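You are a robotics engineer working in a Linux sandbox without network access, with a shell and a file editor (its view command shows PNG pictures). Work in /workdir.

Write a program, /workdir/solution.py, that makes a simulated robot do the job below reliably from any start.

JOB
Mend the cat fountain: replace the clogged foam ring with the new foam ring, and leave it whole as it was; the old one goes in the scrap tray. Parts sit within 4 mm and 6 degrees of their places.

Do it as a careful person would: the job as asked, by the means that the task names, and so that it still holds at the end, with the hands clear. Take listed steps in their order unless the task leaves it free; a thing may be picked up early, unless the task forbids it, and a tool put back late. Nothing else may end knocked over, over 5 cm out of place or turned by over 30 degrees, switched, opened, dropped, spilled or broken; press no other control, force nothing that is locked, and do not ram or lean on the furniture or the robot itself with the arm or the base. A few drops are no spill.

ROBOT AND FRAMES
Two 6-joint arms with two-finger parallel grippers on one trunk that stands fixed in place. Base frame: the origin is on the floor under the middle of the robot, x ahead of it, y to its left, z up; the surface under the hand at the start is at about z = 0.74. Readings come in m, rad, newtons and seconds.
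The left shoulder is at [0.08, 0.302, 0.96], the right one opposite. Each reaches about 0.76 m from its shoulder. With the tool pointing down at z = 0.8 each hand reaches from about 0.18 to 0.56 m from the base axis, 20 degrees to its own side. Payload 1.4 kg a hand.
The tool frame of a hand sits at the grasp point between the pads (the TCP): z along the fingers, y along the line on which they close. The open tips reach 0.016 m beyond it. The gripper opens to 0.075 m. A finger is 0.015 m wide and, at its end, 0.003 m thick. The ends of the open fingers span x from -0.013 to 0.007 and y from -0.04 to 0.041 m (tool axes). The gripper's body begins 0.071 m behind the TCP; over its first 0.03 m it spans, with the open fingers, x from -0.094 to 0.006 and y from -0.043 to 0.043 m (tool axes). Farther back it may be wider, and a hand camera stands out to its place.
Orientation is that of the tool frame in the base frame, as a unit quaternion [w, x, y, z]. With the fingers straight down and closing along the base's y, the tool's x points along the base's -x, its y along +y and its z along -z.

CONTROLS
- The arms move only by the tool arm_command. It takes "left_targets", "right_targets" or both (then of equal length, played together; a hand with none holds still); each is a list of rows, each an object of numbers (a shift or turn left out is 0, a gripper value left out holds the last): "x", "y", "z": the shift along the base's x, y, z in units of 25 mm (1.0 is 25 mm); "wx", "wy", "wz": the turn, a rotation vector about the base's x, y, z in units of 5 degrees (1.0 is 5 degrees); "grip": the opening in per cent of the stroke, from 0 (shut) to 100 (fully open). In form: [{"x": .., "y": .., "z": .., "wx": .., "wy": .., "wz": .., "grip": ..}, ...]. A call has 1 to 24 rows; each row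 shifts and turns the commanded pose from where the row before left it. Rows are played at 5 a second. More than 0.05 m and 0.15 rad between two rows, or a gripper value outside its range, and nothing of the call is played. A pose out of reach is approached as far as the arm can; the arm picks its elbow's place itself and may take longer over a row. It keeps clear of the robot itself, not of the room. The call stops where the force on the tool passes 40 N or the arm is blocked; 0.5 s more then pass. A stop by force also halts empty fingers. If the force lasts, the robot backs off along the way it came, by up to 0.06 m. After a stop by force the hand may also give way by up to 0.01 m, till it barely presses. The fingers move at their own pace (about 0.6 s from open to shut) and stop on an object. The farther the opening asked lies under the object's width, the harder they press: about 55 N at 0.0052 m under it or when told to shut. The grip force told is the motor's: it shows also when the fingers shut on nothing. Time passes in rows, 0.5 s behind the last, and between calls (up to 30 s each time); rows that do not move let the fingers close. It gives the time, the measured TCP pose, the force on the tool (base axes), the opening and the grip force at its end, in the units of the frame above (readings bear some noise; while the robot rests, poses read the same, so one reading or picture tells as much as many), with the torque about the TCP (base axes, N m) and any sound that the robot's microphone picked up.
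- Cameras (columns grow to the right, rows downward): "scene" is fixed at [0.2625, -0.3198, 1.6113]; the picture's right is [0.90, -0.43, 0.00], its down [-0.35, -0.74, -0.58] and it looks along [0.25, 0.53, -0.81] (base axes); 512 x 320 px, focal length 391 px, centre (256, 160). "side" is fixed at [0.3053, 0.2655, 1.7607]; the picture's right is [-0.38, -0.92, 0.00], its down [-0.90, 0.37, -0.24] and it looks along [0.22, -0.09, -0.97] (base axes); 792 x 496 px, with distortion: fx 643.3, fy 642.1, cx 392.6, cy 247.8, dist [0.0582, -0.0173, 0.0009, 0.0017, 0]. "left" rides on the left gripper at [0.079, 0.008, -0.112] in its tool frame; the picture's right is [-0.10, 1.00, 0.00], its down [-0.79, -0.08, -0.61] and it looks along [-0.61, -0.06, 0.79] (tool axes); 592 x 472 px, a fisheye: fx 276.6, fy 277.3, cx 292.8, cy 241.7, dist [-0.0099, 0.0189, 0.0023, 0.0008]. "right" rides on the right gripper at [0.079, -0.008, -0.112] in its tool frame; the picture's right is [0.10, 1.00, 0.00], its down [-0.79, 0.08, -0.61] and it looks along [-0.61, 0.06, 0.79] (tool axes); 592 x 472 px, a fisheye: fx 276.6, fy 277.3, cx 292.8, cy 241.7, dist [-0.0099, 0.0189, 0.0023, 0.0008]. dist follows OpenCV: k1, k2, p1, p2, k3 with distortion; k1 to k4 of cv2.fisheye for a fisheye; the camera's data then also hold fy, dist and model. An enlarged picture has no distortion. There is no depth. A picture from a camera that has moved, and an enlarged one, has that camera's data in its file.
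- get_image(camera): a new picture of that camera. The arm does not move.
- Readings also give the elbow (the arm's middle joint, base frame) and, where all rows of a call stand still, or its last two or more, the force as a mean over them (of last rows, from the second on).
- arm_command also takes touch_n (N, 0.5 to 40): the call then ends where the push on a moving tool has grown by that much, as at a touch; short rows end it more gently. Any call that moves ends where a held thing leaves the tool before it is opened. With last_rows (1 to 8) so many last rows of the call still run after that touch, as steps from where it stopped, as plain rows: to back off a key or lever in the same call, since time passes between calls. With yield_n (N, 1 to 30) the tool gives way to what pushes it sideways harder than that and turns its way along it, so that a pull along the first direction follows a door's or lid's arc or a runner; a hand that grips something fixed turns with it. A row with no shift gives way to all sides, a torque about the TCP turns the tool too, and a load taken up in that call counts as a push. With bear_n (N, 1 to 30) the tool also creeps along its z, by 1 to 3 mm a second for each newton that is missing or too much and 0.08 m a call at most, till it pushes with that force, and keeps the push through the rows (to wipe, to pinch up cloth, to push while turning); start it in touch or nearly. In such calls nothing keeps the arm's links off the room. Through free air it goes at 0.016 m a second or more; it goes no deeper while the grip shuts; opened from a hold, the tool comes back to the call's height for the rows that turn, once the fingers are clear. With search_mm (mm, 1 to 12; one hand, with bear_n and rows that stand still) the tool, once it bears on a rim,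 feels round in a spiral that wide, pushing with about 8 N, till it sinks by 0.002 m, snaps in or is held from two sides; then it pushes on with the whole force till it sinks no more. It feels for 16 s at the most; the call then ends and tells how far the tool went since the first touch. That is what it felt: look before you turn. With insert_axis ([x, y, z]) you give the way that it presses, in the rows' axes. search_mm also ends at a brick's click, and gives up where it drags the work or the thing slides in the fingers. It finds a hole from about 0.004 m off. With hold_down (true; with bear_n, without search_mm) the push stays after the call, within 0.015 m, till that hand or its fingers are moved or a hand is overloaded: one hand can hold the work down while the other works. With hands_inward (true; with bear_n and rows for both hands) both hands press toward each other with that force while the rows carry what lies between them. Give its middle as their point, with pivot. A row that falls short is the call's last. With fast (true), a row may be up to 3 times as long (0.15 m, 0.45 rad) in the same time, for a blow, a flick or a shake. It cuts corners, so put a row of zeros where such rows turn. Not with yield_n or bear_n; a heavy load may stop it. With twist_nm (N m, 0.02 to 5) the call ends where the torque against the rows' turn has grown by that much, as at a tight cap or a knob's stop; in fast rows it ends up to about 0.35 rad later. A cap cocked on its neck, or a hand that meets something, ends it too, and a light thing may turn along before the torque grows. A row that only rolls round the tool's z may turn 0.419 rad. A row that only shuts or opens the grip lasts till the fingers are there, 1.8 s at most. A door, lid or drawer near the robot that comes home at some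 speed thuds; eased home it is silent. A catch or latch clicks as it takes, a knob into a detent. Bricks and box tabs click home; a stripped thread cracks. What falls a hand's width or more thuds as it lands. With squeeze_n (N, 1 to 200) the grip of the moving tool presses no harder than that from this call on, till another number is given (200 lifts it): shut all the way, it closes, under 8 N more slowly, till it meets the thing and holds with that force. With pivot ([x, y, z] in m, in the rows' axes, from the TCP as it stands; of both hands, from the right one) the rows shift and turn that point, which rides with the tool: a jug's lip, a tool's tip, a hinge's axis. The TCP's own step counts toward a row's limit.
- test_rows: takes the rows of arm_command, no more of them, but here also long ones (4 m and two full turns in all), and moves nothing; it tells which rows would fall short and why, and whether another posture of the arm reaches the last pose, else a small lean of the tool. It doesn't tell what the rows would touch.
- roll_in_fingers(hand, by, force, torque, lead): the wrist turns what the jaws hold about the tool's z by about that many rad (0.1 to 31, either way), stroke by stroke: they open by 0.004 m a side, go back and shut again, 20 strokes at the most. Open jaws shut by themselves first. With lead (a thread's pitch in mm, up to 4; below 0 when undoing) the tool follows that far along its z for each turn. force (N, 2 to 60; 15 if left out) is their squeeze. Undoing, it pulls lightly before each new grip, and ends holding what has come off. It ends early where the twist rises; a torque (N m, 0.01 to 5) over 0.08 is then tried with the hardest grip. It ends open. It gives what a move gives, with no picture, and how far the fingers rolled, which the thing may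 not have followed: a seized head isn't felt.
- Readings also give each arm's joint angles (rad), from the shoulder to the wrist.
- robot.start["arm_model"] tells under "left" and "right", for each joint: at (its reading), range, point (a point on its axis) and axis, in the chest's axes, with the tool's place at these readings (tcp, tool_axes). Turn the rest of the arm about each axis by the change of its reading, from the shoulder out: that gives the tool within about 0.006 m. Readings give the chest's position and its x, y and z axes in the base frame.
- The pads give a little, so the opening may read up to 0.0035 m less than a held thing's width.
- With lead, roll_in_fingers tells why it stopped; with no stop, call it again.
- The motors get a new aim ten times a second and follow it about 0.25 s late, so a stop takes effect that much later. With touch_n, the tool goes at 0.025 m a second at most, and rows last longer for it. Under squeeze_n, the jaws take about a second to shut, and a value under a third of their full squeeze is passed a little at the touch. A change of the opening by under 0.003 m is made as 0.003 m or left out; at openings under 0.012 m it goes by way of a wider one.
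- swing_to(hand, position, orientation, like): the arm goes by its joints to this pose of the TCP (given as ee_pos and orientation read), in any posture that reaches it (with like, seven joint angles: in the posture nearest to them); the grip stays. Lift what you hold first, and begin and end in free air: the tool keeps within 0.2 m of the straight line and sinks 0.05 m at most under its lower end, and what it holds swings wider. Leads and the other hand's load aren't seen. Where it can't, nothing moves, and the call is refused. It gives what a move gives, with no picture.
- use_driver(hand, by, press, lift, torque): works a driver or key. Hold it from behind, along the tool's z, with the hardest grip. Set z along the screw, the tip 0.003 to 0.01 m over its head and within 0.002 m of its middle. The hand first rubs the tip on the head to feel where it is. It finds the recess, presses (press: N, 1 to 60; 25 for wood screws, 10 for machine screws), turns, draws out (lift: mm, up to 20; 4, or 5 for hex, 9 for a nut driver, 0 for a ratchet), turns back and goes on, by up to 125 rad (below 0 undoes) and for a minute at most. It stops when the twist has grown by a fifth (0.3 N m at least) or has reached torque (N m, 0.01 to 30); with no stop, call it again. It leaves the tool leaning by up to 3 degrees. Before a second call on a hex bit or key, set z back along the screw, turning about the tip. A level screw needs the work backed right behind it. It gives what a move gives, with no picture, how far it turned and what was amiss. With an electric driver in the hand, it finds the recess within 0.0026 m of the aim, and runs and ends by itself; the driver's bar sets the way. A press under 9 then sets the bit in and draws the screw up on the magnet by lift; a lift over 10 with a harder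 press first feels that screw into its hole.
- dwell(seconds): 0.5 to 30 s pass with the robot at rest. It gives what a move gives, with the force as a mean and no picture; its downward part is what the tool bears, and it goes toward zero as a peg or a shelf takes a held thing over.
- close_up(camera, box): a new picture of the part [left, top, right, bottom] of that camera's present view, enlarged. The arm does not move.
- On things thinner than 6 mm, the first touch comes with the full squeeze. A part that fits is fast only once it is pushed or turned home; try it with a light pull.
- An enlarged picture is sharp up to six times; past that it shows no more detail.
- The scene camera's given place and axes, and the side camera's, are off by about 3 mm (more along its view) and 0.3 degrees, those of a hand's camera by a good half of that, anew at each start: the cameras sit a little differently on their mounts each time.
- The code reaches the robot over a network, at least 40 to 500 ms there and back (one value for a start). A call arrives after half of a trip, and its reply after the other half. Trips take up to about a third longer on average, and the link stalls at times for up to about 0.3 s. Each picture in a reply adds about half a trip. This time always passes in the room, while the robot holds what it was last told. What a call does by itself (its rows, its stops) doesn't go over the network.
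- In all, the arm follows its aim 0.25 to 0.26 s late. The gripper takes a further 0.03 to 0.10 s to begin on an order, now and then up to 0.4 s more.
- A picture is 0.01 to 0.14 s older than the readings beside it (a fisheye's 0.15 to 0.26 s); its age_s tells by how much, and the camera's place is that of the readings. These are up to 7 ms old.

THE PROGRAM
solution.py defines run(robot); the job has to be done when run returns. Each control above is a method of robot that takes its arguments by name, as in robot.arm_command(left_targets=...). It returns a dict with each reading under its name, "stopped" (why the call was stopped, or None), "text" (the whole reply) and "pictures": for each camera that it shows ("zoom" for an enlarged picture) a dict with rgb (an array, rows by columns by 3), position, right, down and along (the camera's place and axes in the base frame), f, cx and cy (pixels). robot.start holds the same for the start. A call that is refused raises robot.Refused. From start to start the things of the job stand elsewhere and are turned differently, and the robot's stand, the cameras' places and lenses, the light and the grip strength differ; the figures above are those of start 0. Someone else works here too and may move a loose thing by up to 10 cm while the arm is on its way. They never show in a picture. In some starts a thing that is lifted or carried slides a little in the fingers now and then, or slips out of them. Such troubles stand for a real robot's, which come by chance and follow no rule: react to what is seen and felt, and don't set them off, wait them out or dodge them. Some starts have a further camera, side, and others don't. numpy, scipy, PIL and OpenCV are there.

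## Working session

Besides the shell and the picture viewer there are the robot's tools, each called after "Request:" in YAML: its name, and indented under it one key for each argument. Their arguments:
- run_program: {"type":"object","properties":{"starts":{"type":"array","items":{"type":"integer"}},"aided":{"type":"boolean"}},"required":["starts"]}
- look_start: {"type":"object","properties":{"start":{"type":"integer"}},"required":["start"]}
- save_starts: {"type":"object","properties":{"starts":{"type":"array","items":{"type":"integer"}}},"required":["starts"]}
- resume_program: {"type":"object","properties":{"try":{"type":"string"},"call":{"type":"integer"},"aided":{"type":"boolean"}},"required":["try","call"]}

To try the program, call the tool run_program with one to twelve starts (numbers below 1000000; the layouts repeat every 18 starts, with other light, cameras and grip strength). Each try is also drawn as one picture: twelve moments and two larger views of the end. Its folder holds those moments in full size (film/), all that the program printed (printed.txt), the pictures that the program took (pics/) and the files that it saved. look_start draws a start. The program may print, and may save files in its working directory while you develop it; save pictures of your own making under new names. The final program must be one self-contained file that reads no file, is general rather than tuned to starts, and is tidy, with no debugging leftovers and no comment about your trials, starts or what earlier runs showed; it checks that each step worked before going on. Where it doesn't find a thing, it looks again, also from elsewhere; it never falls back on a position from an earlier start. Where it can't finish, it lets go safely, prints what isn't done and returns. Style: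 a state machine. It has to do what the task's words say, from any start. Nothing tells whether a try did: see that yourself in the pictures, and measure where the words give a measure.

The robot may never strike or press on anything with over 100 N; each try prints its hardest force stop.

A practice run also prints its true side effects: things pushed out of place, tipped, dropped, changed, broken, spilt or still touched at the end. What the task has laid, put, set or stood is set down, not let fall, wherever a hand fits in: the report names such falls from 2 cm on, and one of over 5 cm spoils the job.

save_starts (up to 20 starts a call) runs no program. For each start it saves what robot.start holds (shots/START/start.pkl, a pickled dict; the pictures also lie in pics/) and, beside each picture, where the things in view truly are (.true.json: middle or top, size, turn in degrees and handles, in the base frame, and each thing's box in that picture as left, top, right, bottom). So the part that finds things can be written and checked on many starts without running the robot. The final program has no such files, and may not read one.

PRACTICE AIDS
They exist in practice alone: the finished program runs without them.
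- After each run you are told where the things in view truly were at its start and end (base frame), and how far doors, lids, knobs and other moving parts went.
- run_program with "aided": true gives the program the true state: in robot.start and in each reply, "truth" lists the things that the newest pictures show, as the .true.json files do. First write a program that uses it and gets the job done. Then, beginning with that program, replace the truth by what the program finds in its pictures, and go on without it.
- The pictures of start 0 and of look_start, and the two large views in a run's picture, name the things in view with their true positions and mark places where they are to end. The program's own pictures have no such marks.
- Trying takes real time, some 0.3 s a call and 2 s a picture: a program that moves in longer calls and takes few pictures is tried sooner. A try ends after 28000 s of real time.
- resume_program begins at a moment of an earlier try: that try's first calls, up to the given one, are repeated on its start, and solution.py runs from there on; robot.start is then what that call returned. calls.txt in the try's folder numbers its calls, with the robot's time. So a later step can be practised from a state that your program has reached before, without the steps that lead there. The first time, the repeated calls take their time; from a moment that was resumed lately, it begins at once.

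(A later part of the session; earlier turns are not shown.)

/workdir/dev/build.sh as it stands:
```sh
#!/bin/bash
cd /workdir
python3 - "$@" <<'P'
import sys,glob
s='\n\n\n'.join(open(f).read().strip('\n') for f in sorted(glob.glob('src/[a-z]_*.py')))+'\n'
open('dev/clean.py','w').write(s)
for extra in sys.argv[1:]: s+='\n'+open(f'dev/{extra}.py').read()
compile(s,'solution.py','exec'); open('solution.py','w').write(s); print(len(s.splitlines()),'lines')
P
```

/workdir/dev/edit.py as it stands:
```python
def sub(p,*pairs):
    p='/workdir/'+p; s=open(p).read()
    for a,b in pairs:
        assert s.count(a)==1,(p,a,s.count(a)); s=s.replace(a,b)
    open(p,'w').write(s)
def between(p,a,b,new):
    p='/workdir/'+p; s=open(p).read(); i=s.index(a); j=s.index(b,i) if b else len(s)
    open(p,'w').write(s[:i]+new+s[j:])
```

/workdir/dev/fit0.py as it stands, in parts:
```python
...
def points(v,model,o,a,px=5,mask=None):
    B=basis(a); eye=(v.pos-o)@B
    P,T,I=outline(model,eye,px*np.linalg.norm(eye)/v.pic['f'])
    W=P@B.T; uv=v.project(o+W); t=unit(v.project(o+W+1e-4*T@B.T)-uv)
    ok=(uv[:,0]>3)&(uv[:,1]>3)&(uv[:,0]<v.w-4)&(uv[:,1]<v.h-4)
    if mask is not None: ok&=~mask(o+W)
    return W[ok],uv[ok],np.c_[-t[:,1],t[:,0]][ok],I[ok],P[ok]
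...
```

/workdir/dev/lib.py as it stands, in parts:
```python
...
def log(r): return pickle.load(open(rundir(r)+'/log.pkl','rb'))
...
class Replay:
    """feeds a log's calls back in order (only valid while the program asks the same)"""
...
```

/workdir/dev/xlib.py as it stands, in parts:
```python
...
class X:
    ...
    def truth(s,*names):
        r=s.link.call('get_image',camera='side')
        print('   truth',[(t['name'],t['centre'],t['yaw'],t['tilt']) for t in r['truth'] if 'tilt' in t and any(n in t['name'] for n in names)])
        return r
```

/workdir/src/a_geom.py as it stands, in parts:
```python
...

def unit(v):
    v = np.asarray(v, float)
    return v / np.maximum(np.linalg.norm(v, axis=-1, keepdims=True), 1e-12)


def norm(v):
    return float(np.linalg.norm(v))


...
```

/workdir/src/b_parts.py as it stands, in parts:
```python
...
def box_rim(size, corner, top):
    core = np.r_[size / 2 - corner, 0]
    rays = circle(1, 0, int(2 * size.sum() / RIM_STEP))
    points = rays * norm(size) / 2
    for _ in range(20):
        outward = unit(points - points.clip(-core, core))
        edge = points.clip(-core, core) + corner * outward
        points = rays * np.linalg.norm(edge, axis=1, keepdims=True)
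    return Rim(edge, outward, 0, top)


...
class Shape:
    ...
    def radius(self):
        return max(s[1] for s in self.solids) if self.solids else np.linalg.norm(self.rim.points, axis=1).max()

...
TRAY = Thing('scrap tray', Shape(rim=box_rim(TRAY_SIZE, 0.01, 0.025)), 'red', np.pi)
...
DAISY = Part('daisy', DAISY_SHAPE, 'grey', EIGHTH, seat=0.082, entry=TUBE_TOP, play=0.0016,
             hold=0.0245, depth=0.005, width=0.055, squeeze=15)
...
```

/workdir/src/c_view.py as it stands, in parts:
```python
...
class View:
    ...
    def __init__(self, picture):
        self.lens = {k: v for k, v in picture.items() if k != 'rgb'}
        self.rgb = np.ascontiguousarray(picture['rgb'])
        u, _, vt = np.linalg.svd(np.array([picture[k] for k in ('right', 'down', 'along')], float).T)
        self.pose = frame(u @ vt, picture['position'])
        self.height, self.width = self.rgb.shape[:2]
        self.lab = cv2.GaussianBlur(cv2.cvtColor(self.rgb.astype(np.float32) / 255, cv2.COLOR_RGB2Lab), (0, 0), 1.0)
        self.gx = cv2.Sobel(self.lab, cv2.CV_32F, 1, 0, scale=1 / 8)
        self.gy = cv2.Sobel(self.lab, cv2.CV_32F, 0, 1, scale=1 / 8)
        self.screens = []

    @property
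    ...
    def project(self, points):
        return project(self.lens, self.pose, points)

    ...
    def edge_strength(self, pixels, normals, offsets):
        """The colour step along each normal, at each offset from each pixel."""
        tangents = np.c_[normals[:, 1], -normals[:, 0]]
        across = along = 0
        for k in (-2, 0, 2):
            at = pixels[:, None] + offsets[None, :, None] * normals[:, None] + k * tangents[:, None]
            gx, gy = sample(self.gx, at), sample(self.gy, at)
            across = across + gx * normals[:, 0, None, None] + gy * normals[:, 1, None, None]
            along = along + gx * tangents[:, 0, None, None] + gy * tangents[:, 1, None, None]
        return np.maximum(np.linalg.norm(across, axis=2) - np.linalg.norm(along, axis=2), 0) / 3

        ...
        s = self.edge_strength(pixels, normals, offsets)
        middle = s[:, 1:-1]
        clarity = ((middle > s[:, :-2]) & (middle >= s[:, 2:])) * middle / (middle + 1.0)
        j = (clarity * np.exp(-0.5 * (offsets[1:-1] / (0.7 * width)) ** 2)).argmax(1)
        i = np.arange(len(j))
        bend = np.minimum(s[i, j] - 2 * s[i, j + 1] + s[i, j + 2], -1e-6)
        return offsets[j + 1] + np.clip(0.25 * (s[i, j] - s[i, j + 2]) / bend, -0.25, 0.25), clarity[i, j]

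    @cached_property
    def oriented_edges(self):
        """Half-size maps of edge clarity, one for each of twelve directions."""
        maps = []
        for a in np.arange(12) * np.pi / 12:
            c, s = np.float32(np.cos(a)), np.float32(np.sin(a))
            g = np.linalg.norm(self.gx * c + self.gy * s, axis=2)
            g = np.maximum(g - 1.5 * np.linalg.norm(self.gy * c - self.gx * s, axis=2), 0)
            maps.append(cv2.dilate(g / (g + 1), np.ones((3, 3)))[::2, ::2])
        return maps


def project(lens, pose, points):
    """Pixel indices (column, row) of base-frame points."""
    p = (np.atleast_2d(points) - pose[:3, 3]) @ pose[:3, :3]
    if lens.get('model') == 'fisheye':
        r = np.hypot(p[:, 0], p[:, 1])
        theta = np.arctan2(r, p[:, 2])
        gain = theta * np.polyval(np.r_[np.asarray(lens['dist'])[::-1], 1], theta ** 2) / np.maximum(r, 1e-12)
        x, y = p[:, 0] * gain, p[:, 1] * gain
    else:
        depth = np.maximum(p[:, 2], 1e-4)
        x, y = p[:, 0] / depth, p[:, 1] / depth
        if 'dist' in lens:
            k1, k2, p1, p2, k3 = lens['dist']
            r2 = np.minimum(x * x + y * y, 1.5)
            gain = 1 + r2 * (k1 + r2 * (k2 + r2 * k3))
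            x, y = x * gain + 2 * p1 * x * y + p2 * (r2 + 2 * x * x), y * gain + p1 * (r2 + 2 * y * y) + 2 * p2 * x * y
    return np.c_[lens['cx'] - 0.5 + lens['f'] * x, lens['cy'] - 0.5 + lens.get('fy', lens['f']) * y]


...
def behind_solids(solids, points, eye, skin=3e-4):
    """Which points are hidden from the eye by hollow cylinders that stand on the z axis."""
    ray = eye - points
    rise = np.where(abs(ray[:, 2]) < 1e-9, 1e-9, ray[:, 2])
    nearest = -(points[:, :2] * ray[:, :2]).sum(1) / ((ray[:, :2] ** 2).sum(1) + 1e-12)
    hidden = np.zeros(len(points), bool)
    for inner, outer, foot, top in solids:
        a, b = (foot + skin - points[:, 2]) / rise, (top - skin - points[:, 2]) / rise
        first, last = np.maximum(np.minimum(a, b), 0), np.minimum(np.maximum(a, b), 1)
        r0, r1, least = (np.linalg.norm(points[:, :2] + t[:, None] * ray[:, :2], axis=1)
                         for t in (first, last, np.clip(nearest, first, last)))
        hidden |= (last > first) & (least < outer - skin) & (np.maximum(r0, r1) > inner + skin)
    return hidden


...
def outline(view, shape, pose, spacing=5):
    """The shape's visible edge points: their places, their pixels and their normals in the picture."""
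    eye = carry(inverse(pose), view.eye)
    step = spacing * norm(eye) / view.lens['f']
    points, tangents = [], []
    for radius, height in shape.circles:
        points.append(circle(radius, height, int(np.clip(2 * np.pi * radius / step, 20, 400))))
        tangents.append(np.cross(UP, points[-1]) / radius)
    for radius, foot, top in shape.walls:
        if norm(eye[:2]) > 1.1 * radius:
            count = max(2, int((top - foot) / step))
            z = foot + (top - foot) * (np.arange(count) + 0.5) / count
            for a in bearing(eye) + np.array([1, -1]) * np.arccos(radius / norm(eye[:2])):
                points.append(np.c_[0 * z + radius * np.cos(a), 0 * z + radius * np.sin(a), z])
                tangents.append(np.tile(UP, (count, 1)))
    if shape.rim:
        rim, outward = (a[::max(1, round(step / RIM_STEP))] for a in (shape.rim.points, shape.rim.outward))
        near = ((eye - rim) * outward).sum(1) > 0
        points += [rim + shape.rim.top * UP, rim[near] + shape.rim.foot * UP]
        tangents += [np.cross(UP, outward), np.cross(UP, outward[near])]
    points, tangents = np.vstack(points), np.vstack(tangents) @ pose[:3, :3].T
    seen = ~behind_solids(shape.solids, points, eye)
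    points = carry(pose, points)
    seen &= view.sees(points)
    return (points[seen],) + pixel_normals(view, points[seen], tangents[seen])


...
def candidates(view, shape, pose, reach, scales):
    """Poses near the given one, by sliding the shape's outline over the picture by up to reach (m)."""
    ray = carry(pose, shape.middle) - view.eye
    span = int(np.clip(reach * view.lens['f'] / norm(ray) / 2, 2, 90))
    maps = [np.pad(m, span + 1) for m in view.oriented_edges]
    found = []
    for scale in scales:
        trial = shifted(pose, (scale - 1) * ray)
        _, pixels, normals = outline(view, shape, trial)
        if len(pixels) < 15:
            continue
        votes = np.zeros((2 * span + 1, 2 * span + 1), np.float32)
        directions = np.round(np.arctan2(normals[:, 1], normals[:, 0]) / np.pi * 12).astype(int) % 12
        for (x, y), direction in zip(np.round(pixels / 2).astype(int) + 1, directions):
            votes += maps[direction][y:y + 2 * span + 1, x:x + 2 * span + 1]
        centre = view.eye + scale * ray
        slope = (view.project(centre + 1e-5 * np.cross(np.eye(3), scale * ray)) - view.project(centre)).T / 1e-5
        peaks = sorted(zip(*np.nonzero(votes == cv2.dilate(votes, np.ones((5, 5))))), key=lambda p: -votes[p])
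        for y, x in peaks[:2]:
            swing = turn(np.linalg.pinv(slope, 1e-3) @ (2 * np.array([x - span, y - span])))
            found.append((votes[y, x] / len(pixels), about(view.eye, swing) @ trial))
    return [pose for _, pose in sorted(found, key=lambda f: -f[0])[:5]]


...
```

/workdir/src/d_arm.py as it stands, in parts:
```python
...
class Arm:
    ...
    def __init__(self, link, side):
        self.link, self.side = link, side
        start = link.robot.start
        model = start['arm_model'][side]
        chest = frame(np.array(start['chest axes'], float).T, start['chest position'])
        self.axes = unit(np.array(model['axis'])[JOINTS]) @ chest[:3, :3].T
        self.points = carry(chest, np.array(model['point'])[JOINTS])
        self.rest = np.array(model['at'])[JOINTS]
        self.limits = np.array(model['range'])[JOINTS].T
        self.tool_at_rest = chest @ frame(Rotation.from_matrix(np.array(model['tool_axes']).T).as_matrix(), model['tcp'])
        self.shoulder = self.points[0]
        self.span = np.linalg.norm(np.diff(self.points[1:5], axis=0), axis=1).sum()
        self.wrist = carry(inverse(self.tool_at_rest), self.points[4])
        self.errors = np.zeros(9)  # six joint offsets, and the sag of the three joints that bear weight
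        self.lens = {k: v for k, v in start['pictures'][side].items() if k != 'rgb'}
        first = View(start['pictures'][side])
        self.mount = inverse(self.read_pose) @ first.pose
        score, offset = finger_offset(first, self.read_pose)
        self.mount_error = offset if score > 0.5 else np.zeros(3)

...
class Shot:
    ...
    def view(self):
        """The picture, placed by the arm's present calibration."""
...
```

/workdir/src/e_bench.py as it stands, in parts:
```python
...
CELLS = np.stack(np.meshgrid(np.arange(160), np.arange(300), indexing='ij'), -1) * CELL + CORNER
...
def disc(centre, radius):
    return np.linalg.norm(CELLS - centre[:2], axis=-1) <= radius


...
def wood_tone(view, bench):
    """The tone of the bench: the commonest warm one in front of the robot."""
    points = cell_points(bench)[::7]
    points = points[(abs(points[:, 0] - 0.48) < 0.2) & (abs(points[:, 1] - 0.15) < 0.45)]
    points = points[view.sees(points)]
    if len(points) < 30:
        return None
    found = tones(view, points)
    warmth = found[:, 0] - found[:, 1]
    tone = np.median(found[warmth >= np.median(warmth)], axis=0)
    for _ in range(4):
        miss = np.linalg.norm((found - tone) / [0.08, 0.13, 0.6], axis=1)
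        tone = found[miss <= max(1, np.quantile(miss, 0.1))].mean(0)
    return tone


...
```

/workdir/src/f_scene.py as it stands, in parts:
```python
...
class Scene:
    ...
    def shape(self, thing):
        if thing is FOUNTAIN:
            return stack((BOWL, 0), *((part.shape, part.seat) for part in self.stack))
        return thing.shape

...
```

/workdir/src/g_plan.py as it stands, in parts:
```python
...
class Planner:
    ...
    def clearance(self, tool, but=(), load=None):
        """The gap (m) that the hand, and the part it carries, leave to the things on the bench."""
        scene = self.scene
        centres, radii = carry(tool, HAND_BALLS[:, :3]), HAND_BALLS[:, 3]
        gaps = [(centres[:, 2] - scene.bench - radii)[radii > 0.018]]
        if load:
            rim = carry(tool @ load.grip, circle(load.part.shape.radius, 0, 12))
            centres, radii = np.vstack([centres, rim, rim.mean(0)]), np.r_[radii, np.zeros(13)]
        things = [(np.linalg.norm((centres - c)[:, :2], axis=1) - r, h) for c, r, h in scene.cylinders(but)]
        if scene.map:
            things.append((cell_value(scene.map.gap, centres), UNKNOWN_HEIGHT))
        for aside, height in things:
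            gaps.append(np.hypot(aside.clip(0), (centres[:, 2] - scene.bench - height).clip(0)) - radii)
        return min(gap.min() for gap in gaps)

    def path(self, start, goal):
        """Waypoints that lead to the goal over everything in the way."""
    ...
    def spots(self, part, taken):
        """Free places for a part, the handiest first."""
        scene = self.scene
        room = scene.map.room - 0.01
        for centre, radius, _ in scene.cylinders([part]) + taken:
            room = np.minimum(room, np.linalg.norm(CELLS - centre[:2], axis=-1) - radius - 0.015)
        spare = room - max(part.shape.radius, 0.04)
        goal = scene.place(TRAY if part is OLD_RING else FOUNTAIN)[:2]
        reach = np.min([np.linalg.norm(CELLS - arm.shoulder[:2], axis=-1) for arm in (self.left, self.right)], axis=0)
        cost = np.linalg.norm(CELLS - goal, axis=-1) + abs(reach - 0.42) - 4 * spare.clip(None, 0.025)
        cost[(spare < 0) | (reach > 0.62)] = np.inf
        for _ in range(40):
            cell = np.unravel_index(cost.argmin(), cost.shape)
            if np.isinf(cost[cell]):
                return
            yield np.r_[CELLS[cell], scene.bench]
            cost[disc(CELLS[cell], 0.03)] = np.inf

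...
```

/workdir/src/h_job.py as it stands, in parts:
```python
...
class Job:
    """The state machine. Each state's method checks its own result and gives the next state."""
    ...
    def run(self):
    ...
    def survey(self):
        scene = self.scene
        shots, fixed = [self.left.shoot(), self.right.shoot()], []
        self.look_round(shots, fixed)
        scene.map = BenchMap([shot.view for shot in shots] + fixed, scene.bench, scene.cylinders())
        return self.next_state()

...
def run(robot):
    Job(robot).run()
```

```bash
    line=' '.join(str(x) for x in a); LOG.append(dict(kind='note',text=line,n=_N[0])); return line
_call=Link.call
def _logged(self,name,**kw):
    try: r=_call(self,name,**kw)
    except Exception as e:
        print(_note('REFUSED',name,repr(e)[:200])); raise
    _N[0]+=1
    e=dict(kind='call',n=_N[0],name=name,args=kw,r={k:v for k,v in r.items() if k!='pictures'})
    if _J: e['pose']={a.side:a.pose for a in (_J[0].left,_J[0].right)}
    pics=r.get('pictures') or {}
    e['pics']={k:dict(p,rgb=cv2.imencode('.png',np.ascontiguousarray(p['rgb']))[1]) for k,p in pics.items()}
    LOG.append(e)
    heard=[l for l in r['text'].splitlines() if l.startswith('heard')]
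    if r['stopped'] or heard: _note('  #%d'%_N[0],r['stopped'] or '',*heard)
    return r
Link.call=_logged
_locate=locate
def locate(view,shape,expected,reach,slack):
    fit=_locate(view,shape,expected,reach,slack)
    LOG.append(dict(kind='fit',n=_N[0],lens=view.lens,cam=view.pose,shape=dict(radius=shape.radius,circles=shape.circles,walls=shape.walls,solids=shape.solids),expected=expected,reach=reach,slack=slack,pose=fit.pose,score=fit.score,points=fit.points,px=outline(view,shape,fit.pose)[1] if fit.points else np.zeros((0,2))))
    return fit
def _wrap_state(name):
    f=getattr(Job,name)
    def g(self):
        sc=self.scene; part=sc.hold.part if sc.hold else self.next_part()[0]
        t=time.process_time(); n=_N[0]; _note('STATE',name,getattr(part,'name',''))
        try: return f(self)
        except Trouble as e:
            print(_note('#%d'%_N[0],name,getattr(part,'name',''),'TROUBLE',str(e)[:70])); raise
        finally:
            r=self.route
            _note('%s %s #%d-%d t%.0f cpu%.1f'%(name,getattr(part,'name',''),n,_N[0],self.link.readings['clock'],time.process_time()-t),
                  '%s l%.0f %s'%(r.arm.side,np.degrees(angle_between(r.grasp[:3,2],-UP)),r.goal[:2,3]) if name=='take' and r else '')
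    setattr(Job,name,g)
for _s in State:
    if _s is not State.DONE: _wrap_state(_s.value)
def run(robot):
    try:
        job=Job(robot); _J.append(job); job.run()
    except Exception: print(traceback.format_exc()[-900:])
    finally:
        if _J:
            sc=job.scene; LOG.append(dict(kind='end',n=_N[0],state=sc.calibration.state,map=None if not sc.map else (sc.map.room,sc.map.gap),yaw={k.name:v for k,v in sc.yaw.items()}))
        LOG.append(dict(kind='start',n=0,start={k:v for k,v in robot.start.items()}))
        pickle.dump(LOG,open('log.pkl','wb'))
E
python3 - <<'E'
exec(open('/workdir/dev/edit.py').read())
sub('dev/lib.py',("max(s[1] for s in e['shape']['solids'])","e['shape'].get('radius') or max(s[1] for s in e['shape']['solids'])"),
("sc.tray=end['tray']; ","sc.yaw={k:end['yaw'][k.name] for k in sc.yaw}; sc.missing=[]; sc.standing=[FOUNTAIN,TRAY,NEW_RING]; "))
E
cat >> dev/lib.py <<'E'
def notes(L,a=0,b=1e9):
    for e in L:
        if e['kind']=='note' and a<=e['n']<=b and not e['text'].startswith('STATE'): print(e['text'][:150])
class Replay:
    """feeds a log's calls back in order (only valid while the program asks the same)"""
    class Refused(Exception): pass
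    def __init__(s,L): s.start=L[-1]['start']; s.calls=[e for e in L if e['kind']=='call']; s.i=0
    def __getattr__(s,name):
        def f(**kw):
            while True:
                e=s.calls[s.i]; s.i+=1
                if e['name']==name and e['args'].get('camera')==kw.get('camera'): break
            return dict(e['r'],pictures={k:dict(p,rgb=cv2.imdecode(p['rgb'],1)) for k,p in e['pics'].items()})
        return f
E
dev/build.sh probe
cat > dev/t12.py <<'E'
exec(open('/workdir/dev/lib.py').read())
import time
for r in ['18:0','18:1','19:2','19:3','19:4','19:5','19:6','19:7']:
    L=log(r); j=Job(Replay(L)); t=time.time()
    st=j.survey(); sc=j.scene
    T={t['name']:t for t in L[-1]['start']['truth']}
    out=[]
    for th,key in ((FOUNTAIN,'bowl'),(TRAY,'tray'),(NEW_RING,'new')):
        k=[k for k in T if key in k][0]; out+=[(1e3*(sc.place(th)[:2]-T[k]['centre'][:2])).round(1)]
        if th is TRAY: out+=[round(np.degrees(wrap(sc.yaw[TRAY]-np.radians(T[k]['yaw']),np.pi)),1)]
    t1=time.time()-t; t=time.time()
    P=j.planner; rs=[]
    for part in (DAISY,TOP,FILTER,OLD_RING):
        rt=P.route(part,part is not OLD_RING,P.grasps(part)); sc.remove(part)
        rs.append('%s%.0f%s'%(rt.arm.side[0],np.degrees(angle_between(rt.grasp[:3,2],-UP)),rt.base.name if rt.base else ''))
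        if rt.base is None: sc.calibration.set_place(part,rt.goal[:3,3],.01); sc.yaw[part]=yaw_of(rt.goal); sc.standing.append(part)
    for part in (*MENDED,*[OLD_RING]*(OLD_RING in sc.standing)):
        rt=P.route(part,False,P.grasps(part)); sc.remove(part)
        rs.append('%s%.0f%s'%(rt.arm.side[0],np.degrees(angle_between(rt.grasp[:3,2],-UP)),rt.base.name[0] if rt.base else 'PARK'))
        if part in MENDED: sc.stack.append(part)
    print(r,st,*out,'%.0fs'%t1,rs,'%.0fs'%(time.time()-t))
E
python3 dev/t12.py
```

```text
1701 lines
18:0 State.LOOSEN [-6.   1.2] [-3.1 -1.3] 2.0 [-5.3 -0.7] 20s ['l20', 'l20', 'l20', 'l35scrap tray', 'l20f', 'l20f', 'l20f', 'l20f'] 0s
18:1 State.LOOSEN [-9.7  1. ] [-7.6 -2.6] 0.1 [-10.6  -1. ] 21s ['l20', 'l20', 'l20', 'l20scrap tray', 'l20f', 'l20f', 'l20f', 'l20f'] 0sTraceback (most recent call last):
  File "/workdir/dev/t12.py", line 9, in <module>
    k=[k for k in T if key in k][0]; out+=[(1e3*(sc.place(th)[:2]-T[k]['centre'][:2])).round(1)]
      ~~~~~~~~~~~~~~~~~~~~~~~~~~^^^
IndexError: list index out of range
```

```bash
cd /workdir && python3 - <<'E'
exec(open('/workdir/dev/edit.py').read())
sub('src/c_view.py',("""    if shape.rim:
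        starts = [start""","""    if shape is DAISY.shape:
        starts = [start"""))
sub('dev/t12.py',("T={t['name']:t for t in L[-1]['start']['truth']}","T=truth(int(r.split(':')[1]))"),("import time","import time\nfrom geo import truth"))
E
dev/build.sh probe; python3 dev/t12.py
```

```text
1701 lines
18:0 State.LOOSEN [-6.   1.2] [-3.  -1.2] 2.2 [-5.3 -0.7] 19s ['l20', 'l20', 'l20', 'l35scrap tray', 'l20f', 'l20f', 'l20f', 'l20f'] 0s
18:1 State.LOOSEN [-9.7  1. ] [-7.6 -2.6] 0.1 [-10.6  -1. ] 20s ['l20', 'l20', 'l20', 'l20scrap tray', 'l20f', 'l20f', 'l20f', 'l20f'] 0sTraceback (most recent call last):
  File "/workdir/dev/t12.py", line 10, in <module>
    k=[k for k in T if key in k][0]; out+=[(1e3*(sc.place(th)[:2]-T[k]['centre'][:2])).round(1)]
      ~~~~~~~~~~~~~~~~~~~~~~~~~~^^^
IndexError: list index out of range
```

```bash
cd /workdir && cat > /tmp/p.py <<'E'
exec(open('/workdir/dev/lib.py').read())
from geo import truth
print(list(truth(2))); print(list(truth(0)))
import cProfile,pstats
L=log('18:0'); j=Job(Replay(L))
cProfile.run('j.survey()','/tmp/prof'); pstats.Stats('/tmp/prof').sort_stats('cumtime').print_stats(18)
E
python3 /tmp/p.py | cut -c1-150; nproc
```

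```text
['cat fountain bowl', 'new foam ring', 'fountain top', 'daisy spout', 'scrap', 'label', 'mailer left inner wall', 'mailer left wall top', 'label feede
['cat fountain bowl', 'new foam ring', 'fountain top', 'daisy spout', 'scrap', 'scrap tray', 'label', 'label feeder']
Mon Dec 28 19:41:28 2026    /tmp/prof

         12458776 function calls (12449158 primitive calls) in 25.097 seconds

   Ordered by: cumulative time
   List reduced from 359 to 18 due to restriction <18>

   ncalls  tottime  percall  cumtime  percall filename:lineno(function)
        1    0.000    0.000   25.100   25.100 {built-in method builtins.exec}
        1    0.005    0.005   25.100   25.100 <string>:1(<module>)
        1    0.000    0.000   25.095   25.095 <string>:1422(survey)
        1    0.001    0.001   24.749   24.749 <string>:1405(look_round)
        3    0.000    0.000   24.558    8.186 <string>:1080(find)
      101    0.004    0.000   22.767    0.225 <string>:471(locate)
        3    0.002    0.001   18.133    6.044 <string>:888(sightings)
11472/1854    0.009    0.000   14.700    0.008 {built-in method builtins.max}
      639    0.004    0.000   14.696    0.023 <string>:478(<genexpr>)
      538    0.130    0.000   14.693    0.027 <string>:431(refine)
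     3117    0.742    0.000   11.120    0.004 <string>:378(outline)
      101    0.190    0.002    8.061    0.080 <string>:447(candidates)
   146855    6.537    0.000    6.537    0.000 {method 'reduce' of 'numpy.ufunc' objects}
       18    0.009    0.001    6.414    0.356 <string>:1014(measure)
       37    1.162    0.031    5.867    0.159 <string>:301(oriented_edges)
     2680    0.363    0.000    4.101    0.002 <string>:411(robust_step)


2
```

```bash
cd /workdir && python3 - <<'E'
exec(open('/workdir/dev/edit.py').read())
between('src/c_view.py','    @cached_property\n    def oriented_edges','def project(lens','''    def oriented_edges(self):
        """Half-size maps of edge clarity, one for each of twelve directions; copies of the view share them."""
        if not self.edge_maps:
            steps = [lengths(self.gx * np.cos(a) + self.gy * np.sin(a))
                     for a in np.arange(12, dtype=np.float32) * np.float32(np.pi / 12)]
            for across, along in zip(steps, steps[6:] + steps[:6]):
                step = np.maximum(across - 1.5 * along, 0)
                self.edge_maps.append(cv2.dilate(step / (step + 1), np.ones((3, 3)))[::2, ::2])
        return self.edge_maps


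''')
sub('src/c_view.py',("        self.screens = []\n","        self.screens, self.edge_maps = [], []\n"),("in view.oriented_edges]","in view.oriented_edges()]"),
("np.linalg.norm(across, axis=2) - np.linalg.norm(along, axis=2)","lengths(across) - lengths(along)"),
("(np.linalg.norm(points[:, :2] + t[:, None] * ray[:, :2], axis=1)\n                         for t","(lengths(points[:, :2] + t[:, None] * ray[:, :2])\n                         for t"))
sub('src/a_geom.py',("""def unit(v):
    v = np.asarray(v, float)
    return v / np.maximum(np.linalg.norm(v, axis=-1, keepdims=True), 1e-12)
""","""def lengths(vectors):
    return np.sqrt(np.einsum('...i,...i', vectors, vectors))


def unit(v):
    v = np.asarray(v, float)
    return v / np.maximum(lengths(v), 1e-12)[..., None]
"""))
sub('src/b_parts.py',("np.linalg.norm(edge, axis=1, keepdims=True)","lengths(edge)[:, None]"),("np.linalg.norm(self.rim.points, axis=1)","lengths(self.rim.points)"))
sub('src/e_bench.py',("np.linalg.norm(CELLS - centre[:2], axis=-1)","lengths(CELLS - centre[:2])"),("np.linalg.norm((found - tone) / [0.08, 0.13, 0.6], axis=1)","lengths((found - tone) / [0.08, 0.13, 0.6])"))
sub('src/g_plan.py',("np.linalg.norm((centres - c)[:, :2], axis=1)","lengths((centres - c)[:, :2])"),("np.linalg.norm(CELLS - centre[:2], axis=-1)","lengths(CELLS - centre[:2])"),
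("np.linalg.norm(CELLS - arm.shoulder[:2], axis=-1)","lengths(CELLS - arm.shoulder[:2])"),("np.linalg.norm(CELLS - goal, axis=-1)","lengths(CELLS - goal)"))
sub('src/d_arm.py',("np.linalg.norm(np.diff(self.points[1:5], axis=0), axis=1)","lengths(np.diff(self.points[1:5], axis=0))"))
sub('dev/t12.py',("(TRAY,'tray')","(TRAY,'scrap')"),("k=[k for k in T if key in k][0]","k=[k for k in T if key in k][-1]"),("T[k]['yaw']","T[k].get('yaw',0)"),("T[k]['centre']","(T[k].get('centre') or T[k].get('top'))"))
E
dev/build.sh probe; python3 -c "
import sys; sys.path.insert(0,'dev')
from geo import truth
print(truth(2)['scrap'],truth(0)['scrap'],truth(0)['scrap tray'])"; python3 dev/t12.py
```

```text
1704 lines
{'name': 'scrap', 'top': [0.525, -0.01, 0.744], 'size': [0.104, 0.124], 'yaw': -90.0} {'name': 'scrap', 'top': [0.525, -0.06, 0.744], 'size': [0.104, 0.124], 'yaw': -90.0} {'name': 'scrap tray', 'centre': [0.525, -0.06, 0.752], 'size': [0.11, 0.13, 0.025], 'yaw': -90.0, 'tilt': 0, 'foot_top_z': [0.74, 0.765], 'box': [79, 238, 147, 299]}
18:0 State.LOOSEN [-6.   1.2] [-3.  -1.2] 2.2 [-5.3 -0.7] 13s ['l20', 'l20', 'l20', 'l35scrap tray', 'l20f', 'l20f', 'l20f', 'l20f'] 0s
18:1 State.LOOSEN [-9.7  1. ] [-7.6 -2.6] 0.1 [-10.6  -1. ] 13s ['l20', 'l20', 'l20', 'l20scrap tray', 'l20f', 'l20f', 'l20f', 'l20f'] 0s
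19:2 State.LOOSEN [ 0.7 -5.2] [ 1.7 -4. ] 2.6 [-0.4 -5.1] 12s ['l20', 'l20', 'l20', 'l28scrap tray', 'l20f', 'l20f', 'l20f', 'l20f'] 0s
19:3 State.LOOSEN [-0.5 -4. ] [-4.2 -3.6] -0.3 [-1.8 -4.2] 12s ['l20', 'l20', 'l20', 'l20', 'l42f', 'l20f', 'l20f', 'l20f', 'r49s'] 2s
19:4 State.LOOSEN [-2.8 -2.9] [-2.4 -6.8] -0.1 [-1.7 -5.3] 12s ['l20', 'l20', 'l20', 'l42scrap tray', 'l20f', 'l20f', 'l20f', 'l20f'] 2s
19:5 State.LOOSEN [-6.2  4.6] [-4.3  3.7] 0.8 [-5.1  1.2] 13s ['l20', 'l20', 'l20', 'l20scrap tray', 'l20f', 'l20f', 'l20f', 'l20f'] 0s
19:6 State.LOOSEN [-15.   3.] [-12.4   2.5] 0.6 [-13.3   0.7] 12s ['l20', 'l20', 'l20', 'l20scrap tray', 'l20f', 'l20f', 'l20f', 'l20f'] 0s
19:7 State.LOOSEN [-7.4  4.8] [-7.6  1.2] 0.7 [-7.3  0.3] 12s ['l20', 'l20', 'l20', 'l35scrap tray', 'l20f', 'l20f', 'l20f', 'l20f'] 0s
```

Request:
run_program:
  starts: [3,5,8,10]
  aided: true

```text
start 3: the program ran to its end; ended at 360 s after 326 calls; force stops 0; side effects: none; picture: runs/020_start3/film.png
truly, at the start (base frame, m): cat fountain bowl middle [0.432, 0.141, 0.789], turned -41.0 degrees; new foam ring middle [0.553, -0.089, 0.754], turned -134.0 degrees; fountain top middle [0.432, 0.141, 0.812], turned -41.0 degrees; daisy spout middle [0.432, 0.141, 0.839], turned -41.0 degrees; scrap top [0.696, -0.025, 0.744], turned -45.0 degrees
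truly, at the end (base frame, m): cat fountain bowl middle [0.432, 0.141, 0.789], turned -41.0 degrees; fountain top middle [0.431, 0.14, 0.812], turned -41.0 degrees; daisy spout middle [0.444, 0.328, 0.758], turned -35.0 degrees; clogged foam ring middle [0.45, -0.044, 0.754], turned -58.0 degrees; scrap top [0.696, -0.025, 0.744], turned -45.0 degrees; rain roof middle [0.074, 0.513, 0.758], turned 45.0 degrees; seed tube middle [0.127, 0.643, 0.79], turned 45.0 degrees
truly, parts that move: mailer left inner wall turns from 90 (shut) to 0 (open) degrees: 0 at the start, 0 to 0 on the way, 0 at the end; mailer left wall top turns from 90 (shut) to 0 (open) degrees: -0 at the start, -0 to -0 on the way, -0 at the end
#304 take daisy TROUBLE the daisy is not found
#315 take daisy TROUBLE no way was found to move the daisy
#316 take daisy TROUBLE no way was found to move the daisy
#317 take daisy TROUBLE no way was found to move the daisy
#318 take daisy TROUBLE no way was found to move the daisy
#319 take daisy TROUBLE no way was found to move the daisy
#320 take daisy TROUBLE no way was found to move the daisy
#321 take daisy TROUBLE no way was found to move the daisy
#322 take daisy TROUBLE no way was found to move the daisy
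#323 take daisy TROUBLE no way was found to move the daisy
#324 take daisy TROUBLE no way was found to move the daisy
#325 take daisy TROUBLE no way was found to move the daisy
Given up, because no way was found to move the daisy. Not done: fit the daisy, press the daisy home, scrap the clogged ring.

start 5: the program ran to its end; ended at 356 s after 359 calls; force stops 0; side effects: none; picture: runs/020_start5/film.png
truly, at the start (base frame, m): cat fountain bowl middle [0.447, 0.286, 0.789], turned -108.0 degrees; new foam ring middle [0.338, -0.045, 0.754], turned 28.0 degrees; fountain top middle [0.447, 0.286, 0.812], turned -108.0 degrees; daisy spout middle [0.447, 0.286, 0.839], turned -108.0 degrees; scrap top [0.463, -0.03, 0.744], turned 88.0 degrees; scrap tray middle [0.463, -0.03, 0.752], turned 88.0 degrees; label middle [0.479, -0.3, 0.815], turned -90.0 degrees; label feeder middle [0.516, -0.3, 0.777], turned -90.0 degrees
truly, at the end (base frame, m): cat fountain bowl middle [0.447, 0.286, 0.789], turned -108.0 degrees; new foam ring middle [0.448, 0.286, 0.76], turned 73.0 degrees; fountain top middle [0.448, 0.286, 0.812], turned -108.0 degrees; daisy spout middle [0.447, 0.286, 0.839], turned -108.0 degrees; clogged foam ring middle [0.468, -0.035, 0.758], turned -144.0 degrees; scrap top [0.463, -0.031, 0.744], turned 88.0 degrees; label middle [0.479, -0.3, 0.815], turned -90.0 degrees; mailer left front ear middle [0.343, -0.537, 0.741], turned to -0.0 degrees (shut 90.0, open 0.0); mailer left inner wall middle [0.44, -0.446, 0.741], turned to 0.0 degrees (shut 90.0, open 0.0); mailer left wall top middle [0.44, -0.485, 0.741], turned to -0.0 degrees (shut 90.0, open 0.0); label feeder middle [0.516, -0.3, 0.777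], turned -90.0 degrees; mailer left outer wall middle [0.44, -0.525, 0.741], turned to 0.0 degrees (shut 90.0, open 0.0); mailer front wall middle [0.342, -0.66, 0.741], turned to 0.0 degrees (shut 90.0, open 0.0); mailer left back ear middle [0.537, -0.537, 0.741], turned to 0.0 degrees (shut 90.0, open 0.0)
truly, parts that move: mailer left front ear turns from 90 (shut) to 0 (open) degrees: -0 at the start, -0 to -0 on the way, -0 at the end; mailer left inner wall turns from 90 (shut) to 0 (open) degrees: 0 at the start, 0 to 0 on the way, 0 at the end; mailer left wall top turns from 90 (shut) to 0 (open) degrees: -0 at the start, -0 to -0 on the way, -0 at the end; mailer left outer wall turns from 90 (shut) to 0 (open) degrees: 0 at the start, 0 to 0 on the way, 0 at the end; mailer front wall turns from 90 (shut) to 0 (open) degrees: 0 at the start, 0 to 0 on the way, 0 at the end; mailer left back ear turns from 90 (shut) to 0 (open) degrees: 0 at the start, 0 to 0 on the way, 0 at the end
The fountain is mended and the clogged ring is in the scrap tray.

start 8: the program ran to its end; ended at 682 s after 599 calls; force stops 1, the hardest at 40 N; side effects: cf foam old is still touched; picture: runs/020_start8/film.png
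truly, at the start (base frame, m): cat fountain bowl middle [0.489, 0.157, 0.789], turned -108.0 degrees; new foam ring middle [0.504, -0.068, 0.754], turned 58.0 degrees; fountain top middle [0.489, 0.157, 0.812], turned -108.0 degrees; daisy spout middle [0.489, 0.157, 0.839], turned -108.0 degrees; scrap top [0.696, -0.025, 0.744], turned -45.0 degrees; leaflet middle [0.679, 0.348, 0.873], turned -53.0 degrees; rain roof middle [0.074, 0.513, 0.758], turned 45.0 degrees
truly, at the end (base frame, m): cat fountain bowl middle [0.489, 0.157, 0.789], turned -108.0 degrees; new foam ring middle [0.49, 0.157, 0.76], turned 79.0 degrees; fountain top middle [0.49, 0.157, 0.812], turned -107.0 degrees; daisy spout middle [0.489, 0.157, 0.839], turned -107.0 degrees; clogged foam ring middle [0.225, -0.36, 0.995], turned -180.0 degrees; scrap top [0.696, -0.025, 0.744], turned -45.0 degrees; rain roof middle [0.074, 0.513, 0.758], turned 45.0 degrees; seed tube middle [0.127, 0.643, 0.79], turned 45.0 degrees
#392 take clogged ring TROUBLE the fingers did not close on the clogged ring
#410 take clogged ring TROUBLE the fingers did not close on the clogged ring
#428 take clogged ring TROUBLE the fingers did not close on the clogged ring
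#446 take clogged ring TROUBLE the fingers did not close on the clogged ring
#466 take clogged ring TROUBLE the fingers did not close on the clogged ring
#485 take clogged ring TROUBLE the fingers did not close on the clogged ring
#503 take clogged ring TROUBLE the fingers did not close on the clogged ring
#520 take clogged ring TROUBLE the fingers did not close on the clogged ring
#538 take clogged ring TROUBLE the fingers did not close on the clogged ring
#556 take clogged ring TROUBLE the fingers did not close on the clogged ring
#573 take clogged ring TROUBLE the fingers did not close on the clogged ring
#591 take clogged ring TROUBLE the fingers did not close on the clogged ring
Given up, because the fingers did not close on the clogged ring. Not done: scrap the clogged ring.

start 10: the program ran to its end; ended at 822 s after 624 calls; force stops 0; side effects: cf foam old is still touched; picture: runs/020_start10/film.png
truly, at the start (base frame, m): cat fountain bowl middle [0.537, 0.163, 0.789], turned -65.0 degrees; new foam ring middle [0.431, -0.03, 0.754], turned 63.0 degrees; fountain top middle [0.537, 0.163, 0.812], turned -65.0 degrees; daisy spout middle [0.537, 0.163, 0.839], turned -65.0 degrees; scrap top [0.525, -0.16, 0.744], turned -90.0 degrees; scrap tray middle [0.525, -0.16, 0.752], turned -90.0 degrees; label middle [0.479, -0.35, 0.815], turned -90.0 degrees; label feeder middle [0.516, -0.35, 0.777], turned -90.0 degrees
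truly, at the end (base frame, m): cat fountain bowl middle [0.537, 0.163, 0.789], turned -65.0 degrees; new foam ring middle [0.536, 0.163, 0.76], turned 89.0 degrees; carbon filter middle [0.537, 0.163, 0.787], turned -67.0 degrees; fountain top middle [0.536, 0.163, 0.812], turned -65.0 degrees; daisy spout middle [0.537, 0.163, 0.839], turned -65.0 degrees; clogged foam ring middle [0.232, -0.347, 0.98], turned -135.0 degrees; scrap top [0.525, -0.16, 0.744], turned -90.0 degrees; label middle [0.479, -0.35, 0.815], turned -90.0 degrees; mailer left inner wall middle [0.44, -0.496, 0.741], turned to 0.0 degrees (shut 90.0, open 0.0); label feeder middle [0.516, -0.35, 0.777], turned -90.0 degrees; mailer left front ear middle [0.343, -0.587, 0.741], turned to -0.0 degrees (shut 90.0, open 0.0); mailer left wall top middle [0.44, -0.535, 0.741], turned to -0.0 degrees (shut 90.0, open 0.0); mailer left outer wall middle [0.44, -0.575, 0.741], turned to 0.0 degrees (shut 90.0, open 0.0); scrap tray middle [0.525, -0.16, 0.752], turned -90.0 degrees
truly, parts that move: mailer left front ear turns from 90 (shut) to 0 (open) degrees: -0 at the start, -0 to -0 on the way, -0 at the end; mailer left inner wall turns from 90 (shut) to 0 (open) degrees: 0 at the start, 0 to 0 on the way, 0 at the end; mailer left wall top turns from 90 (shut) to 0 (open) degrees: -0 at the start, -0 to -0 on the way, -0 at the end; mailer left outer wall turns from 90 (shut) to 0 (open) degrees: 0 at the start, 0 to 0 on the way, 0 at the end
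#182 take new ring TROUBLE the new ring is not found
#431 take clogged ring TROUBLE the fingers did not close on the clogged ring
#449 take clogged ring TROUBLE the fingers did not close on the clogged ring
#467 take clogged ring TROUBLE the fingers did not close on the clogged ring
#486 take clogged ring TROUBLE the fingers did not close on the clogged ring
#505 take clogged ring TROUBLE the fingers did not close on the clogged ring
#523 take clogged ring TROUBLE the fingers did not close on the clogged ring
#542 take clogged ring TROUBLE the fingers did not close on the clogged ring
#560 take clogged ring TROUBLE the fingers did not close on the clogged ring
#578 take clogged ring TROUBLE the fingers did not close on the clogged ring
#596 take clogged ring TROUBLE the fingers did not close on the clogged ring
#616 take clogged ring TROUBLE the fingers did not close on the clogged ring
Given up, because the fingers did not close on the clogged ring. Not done: scrap the clogged ring.
```

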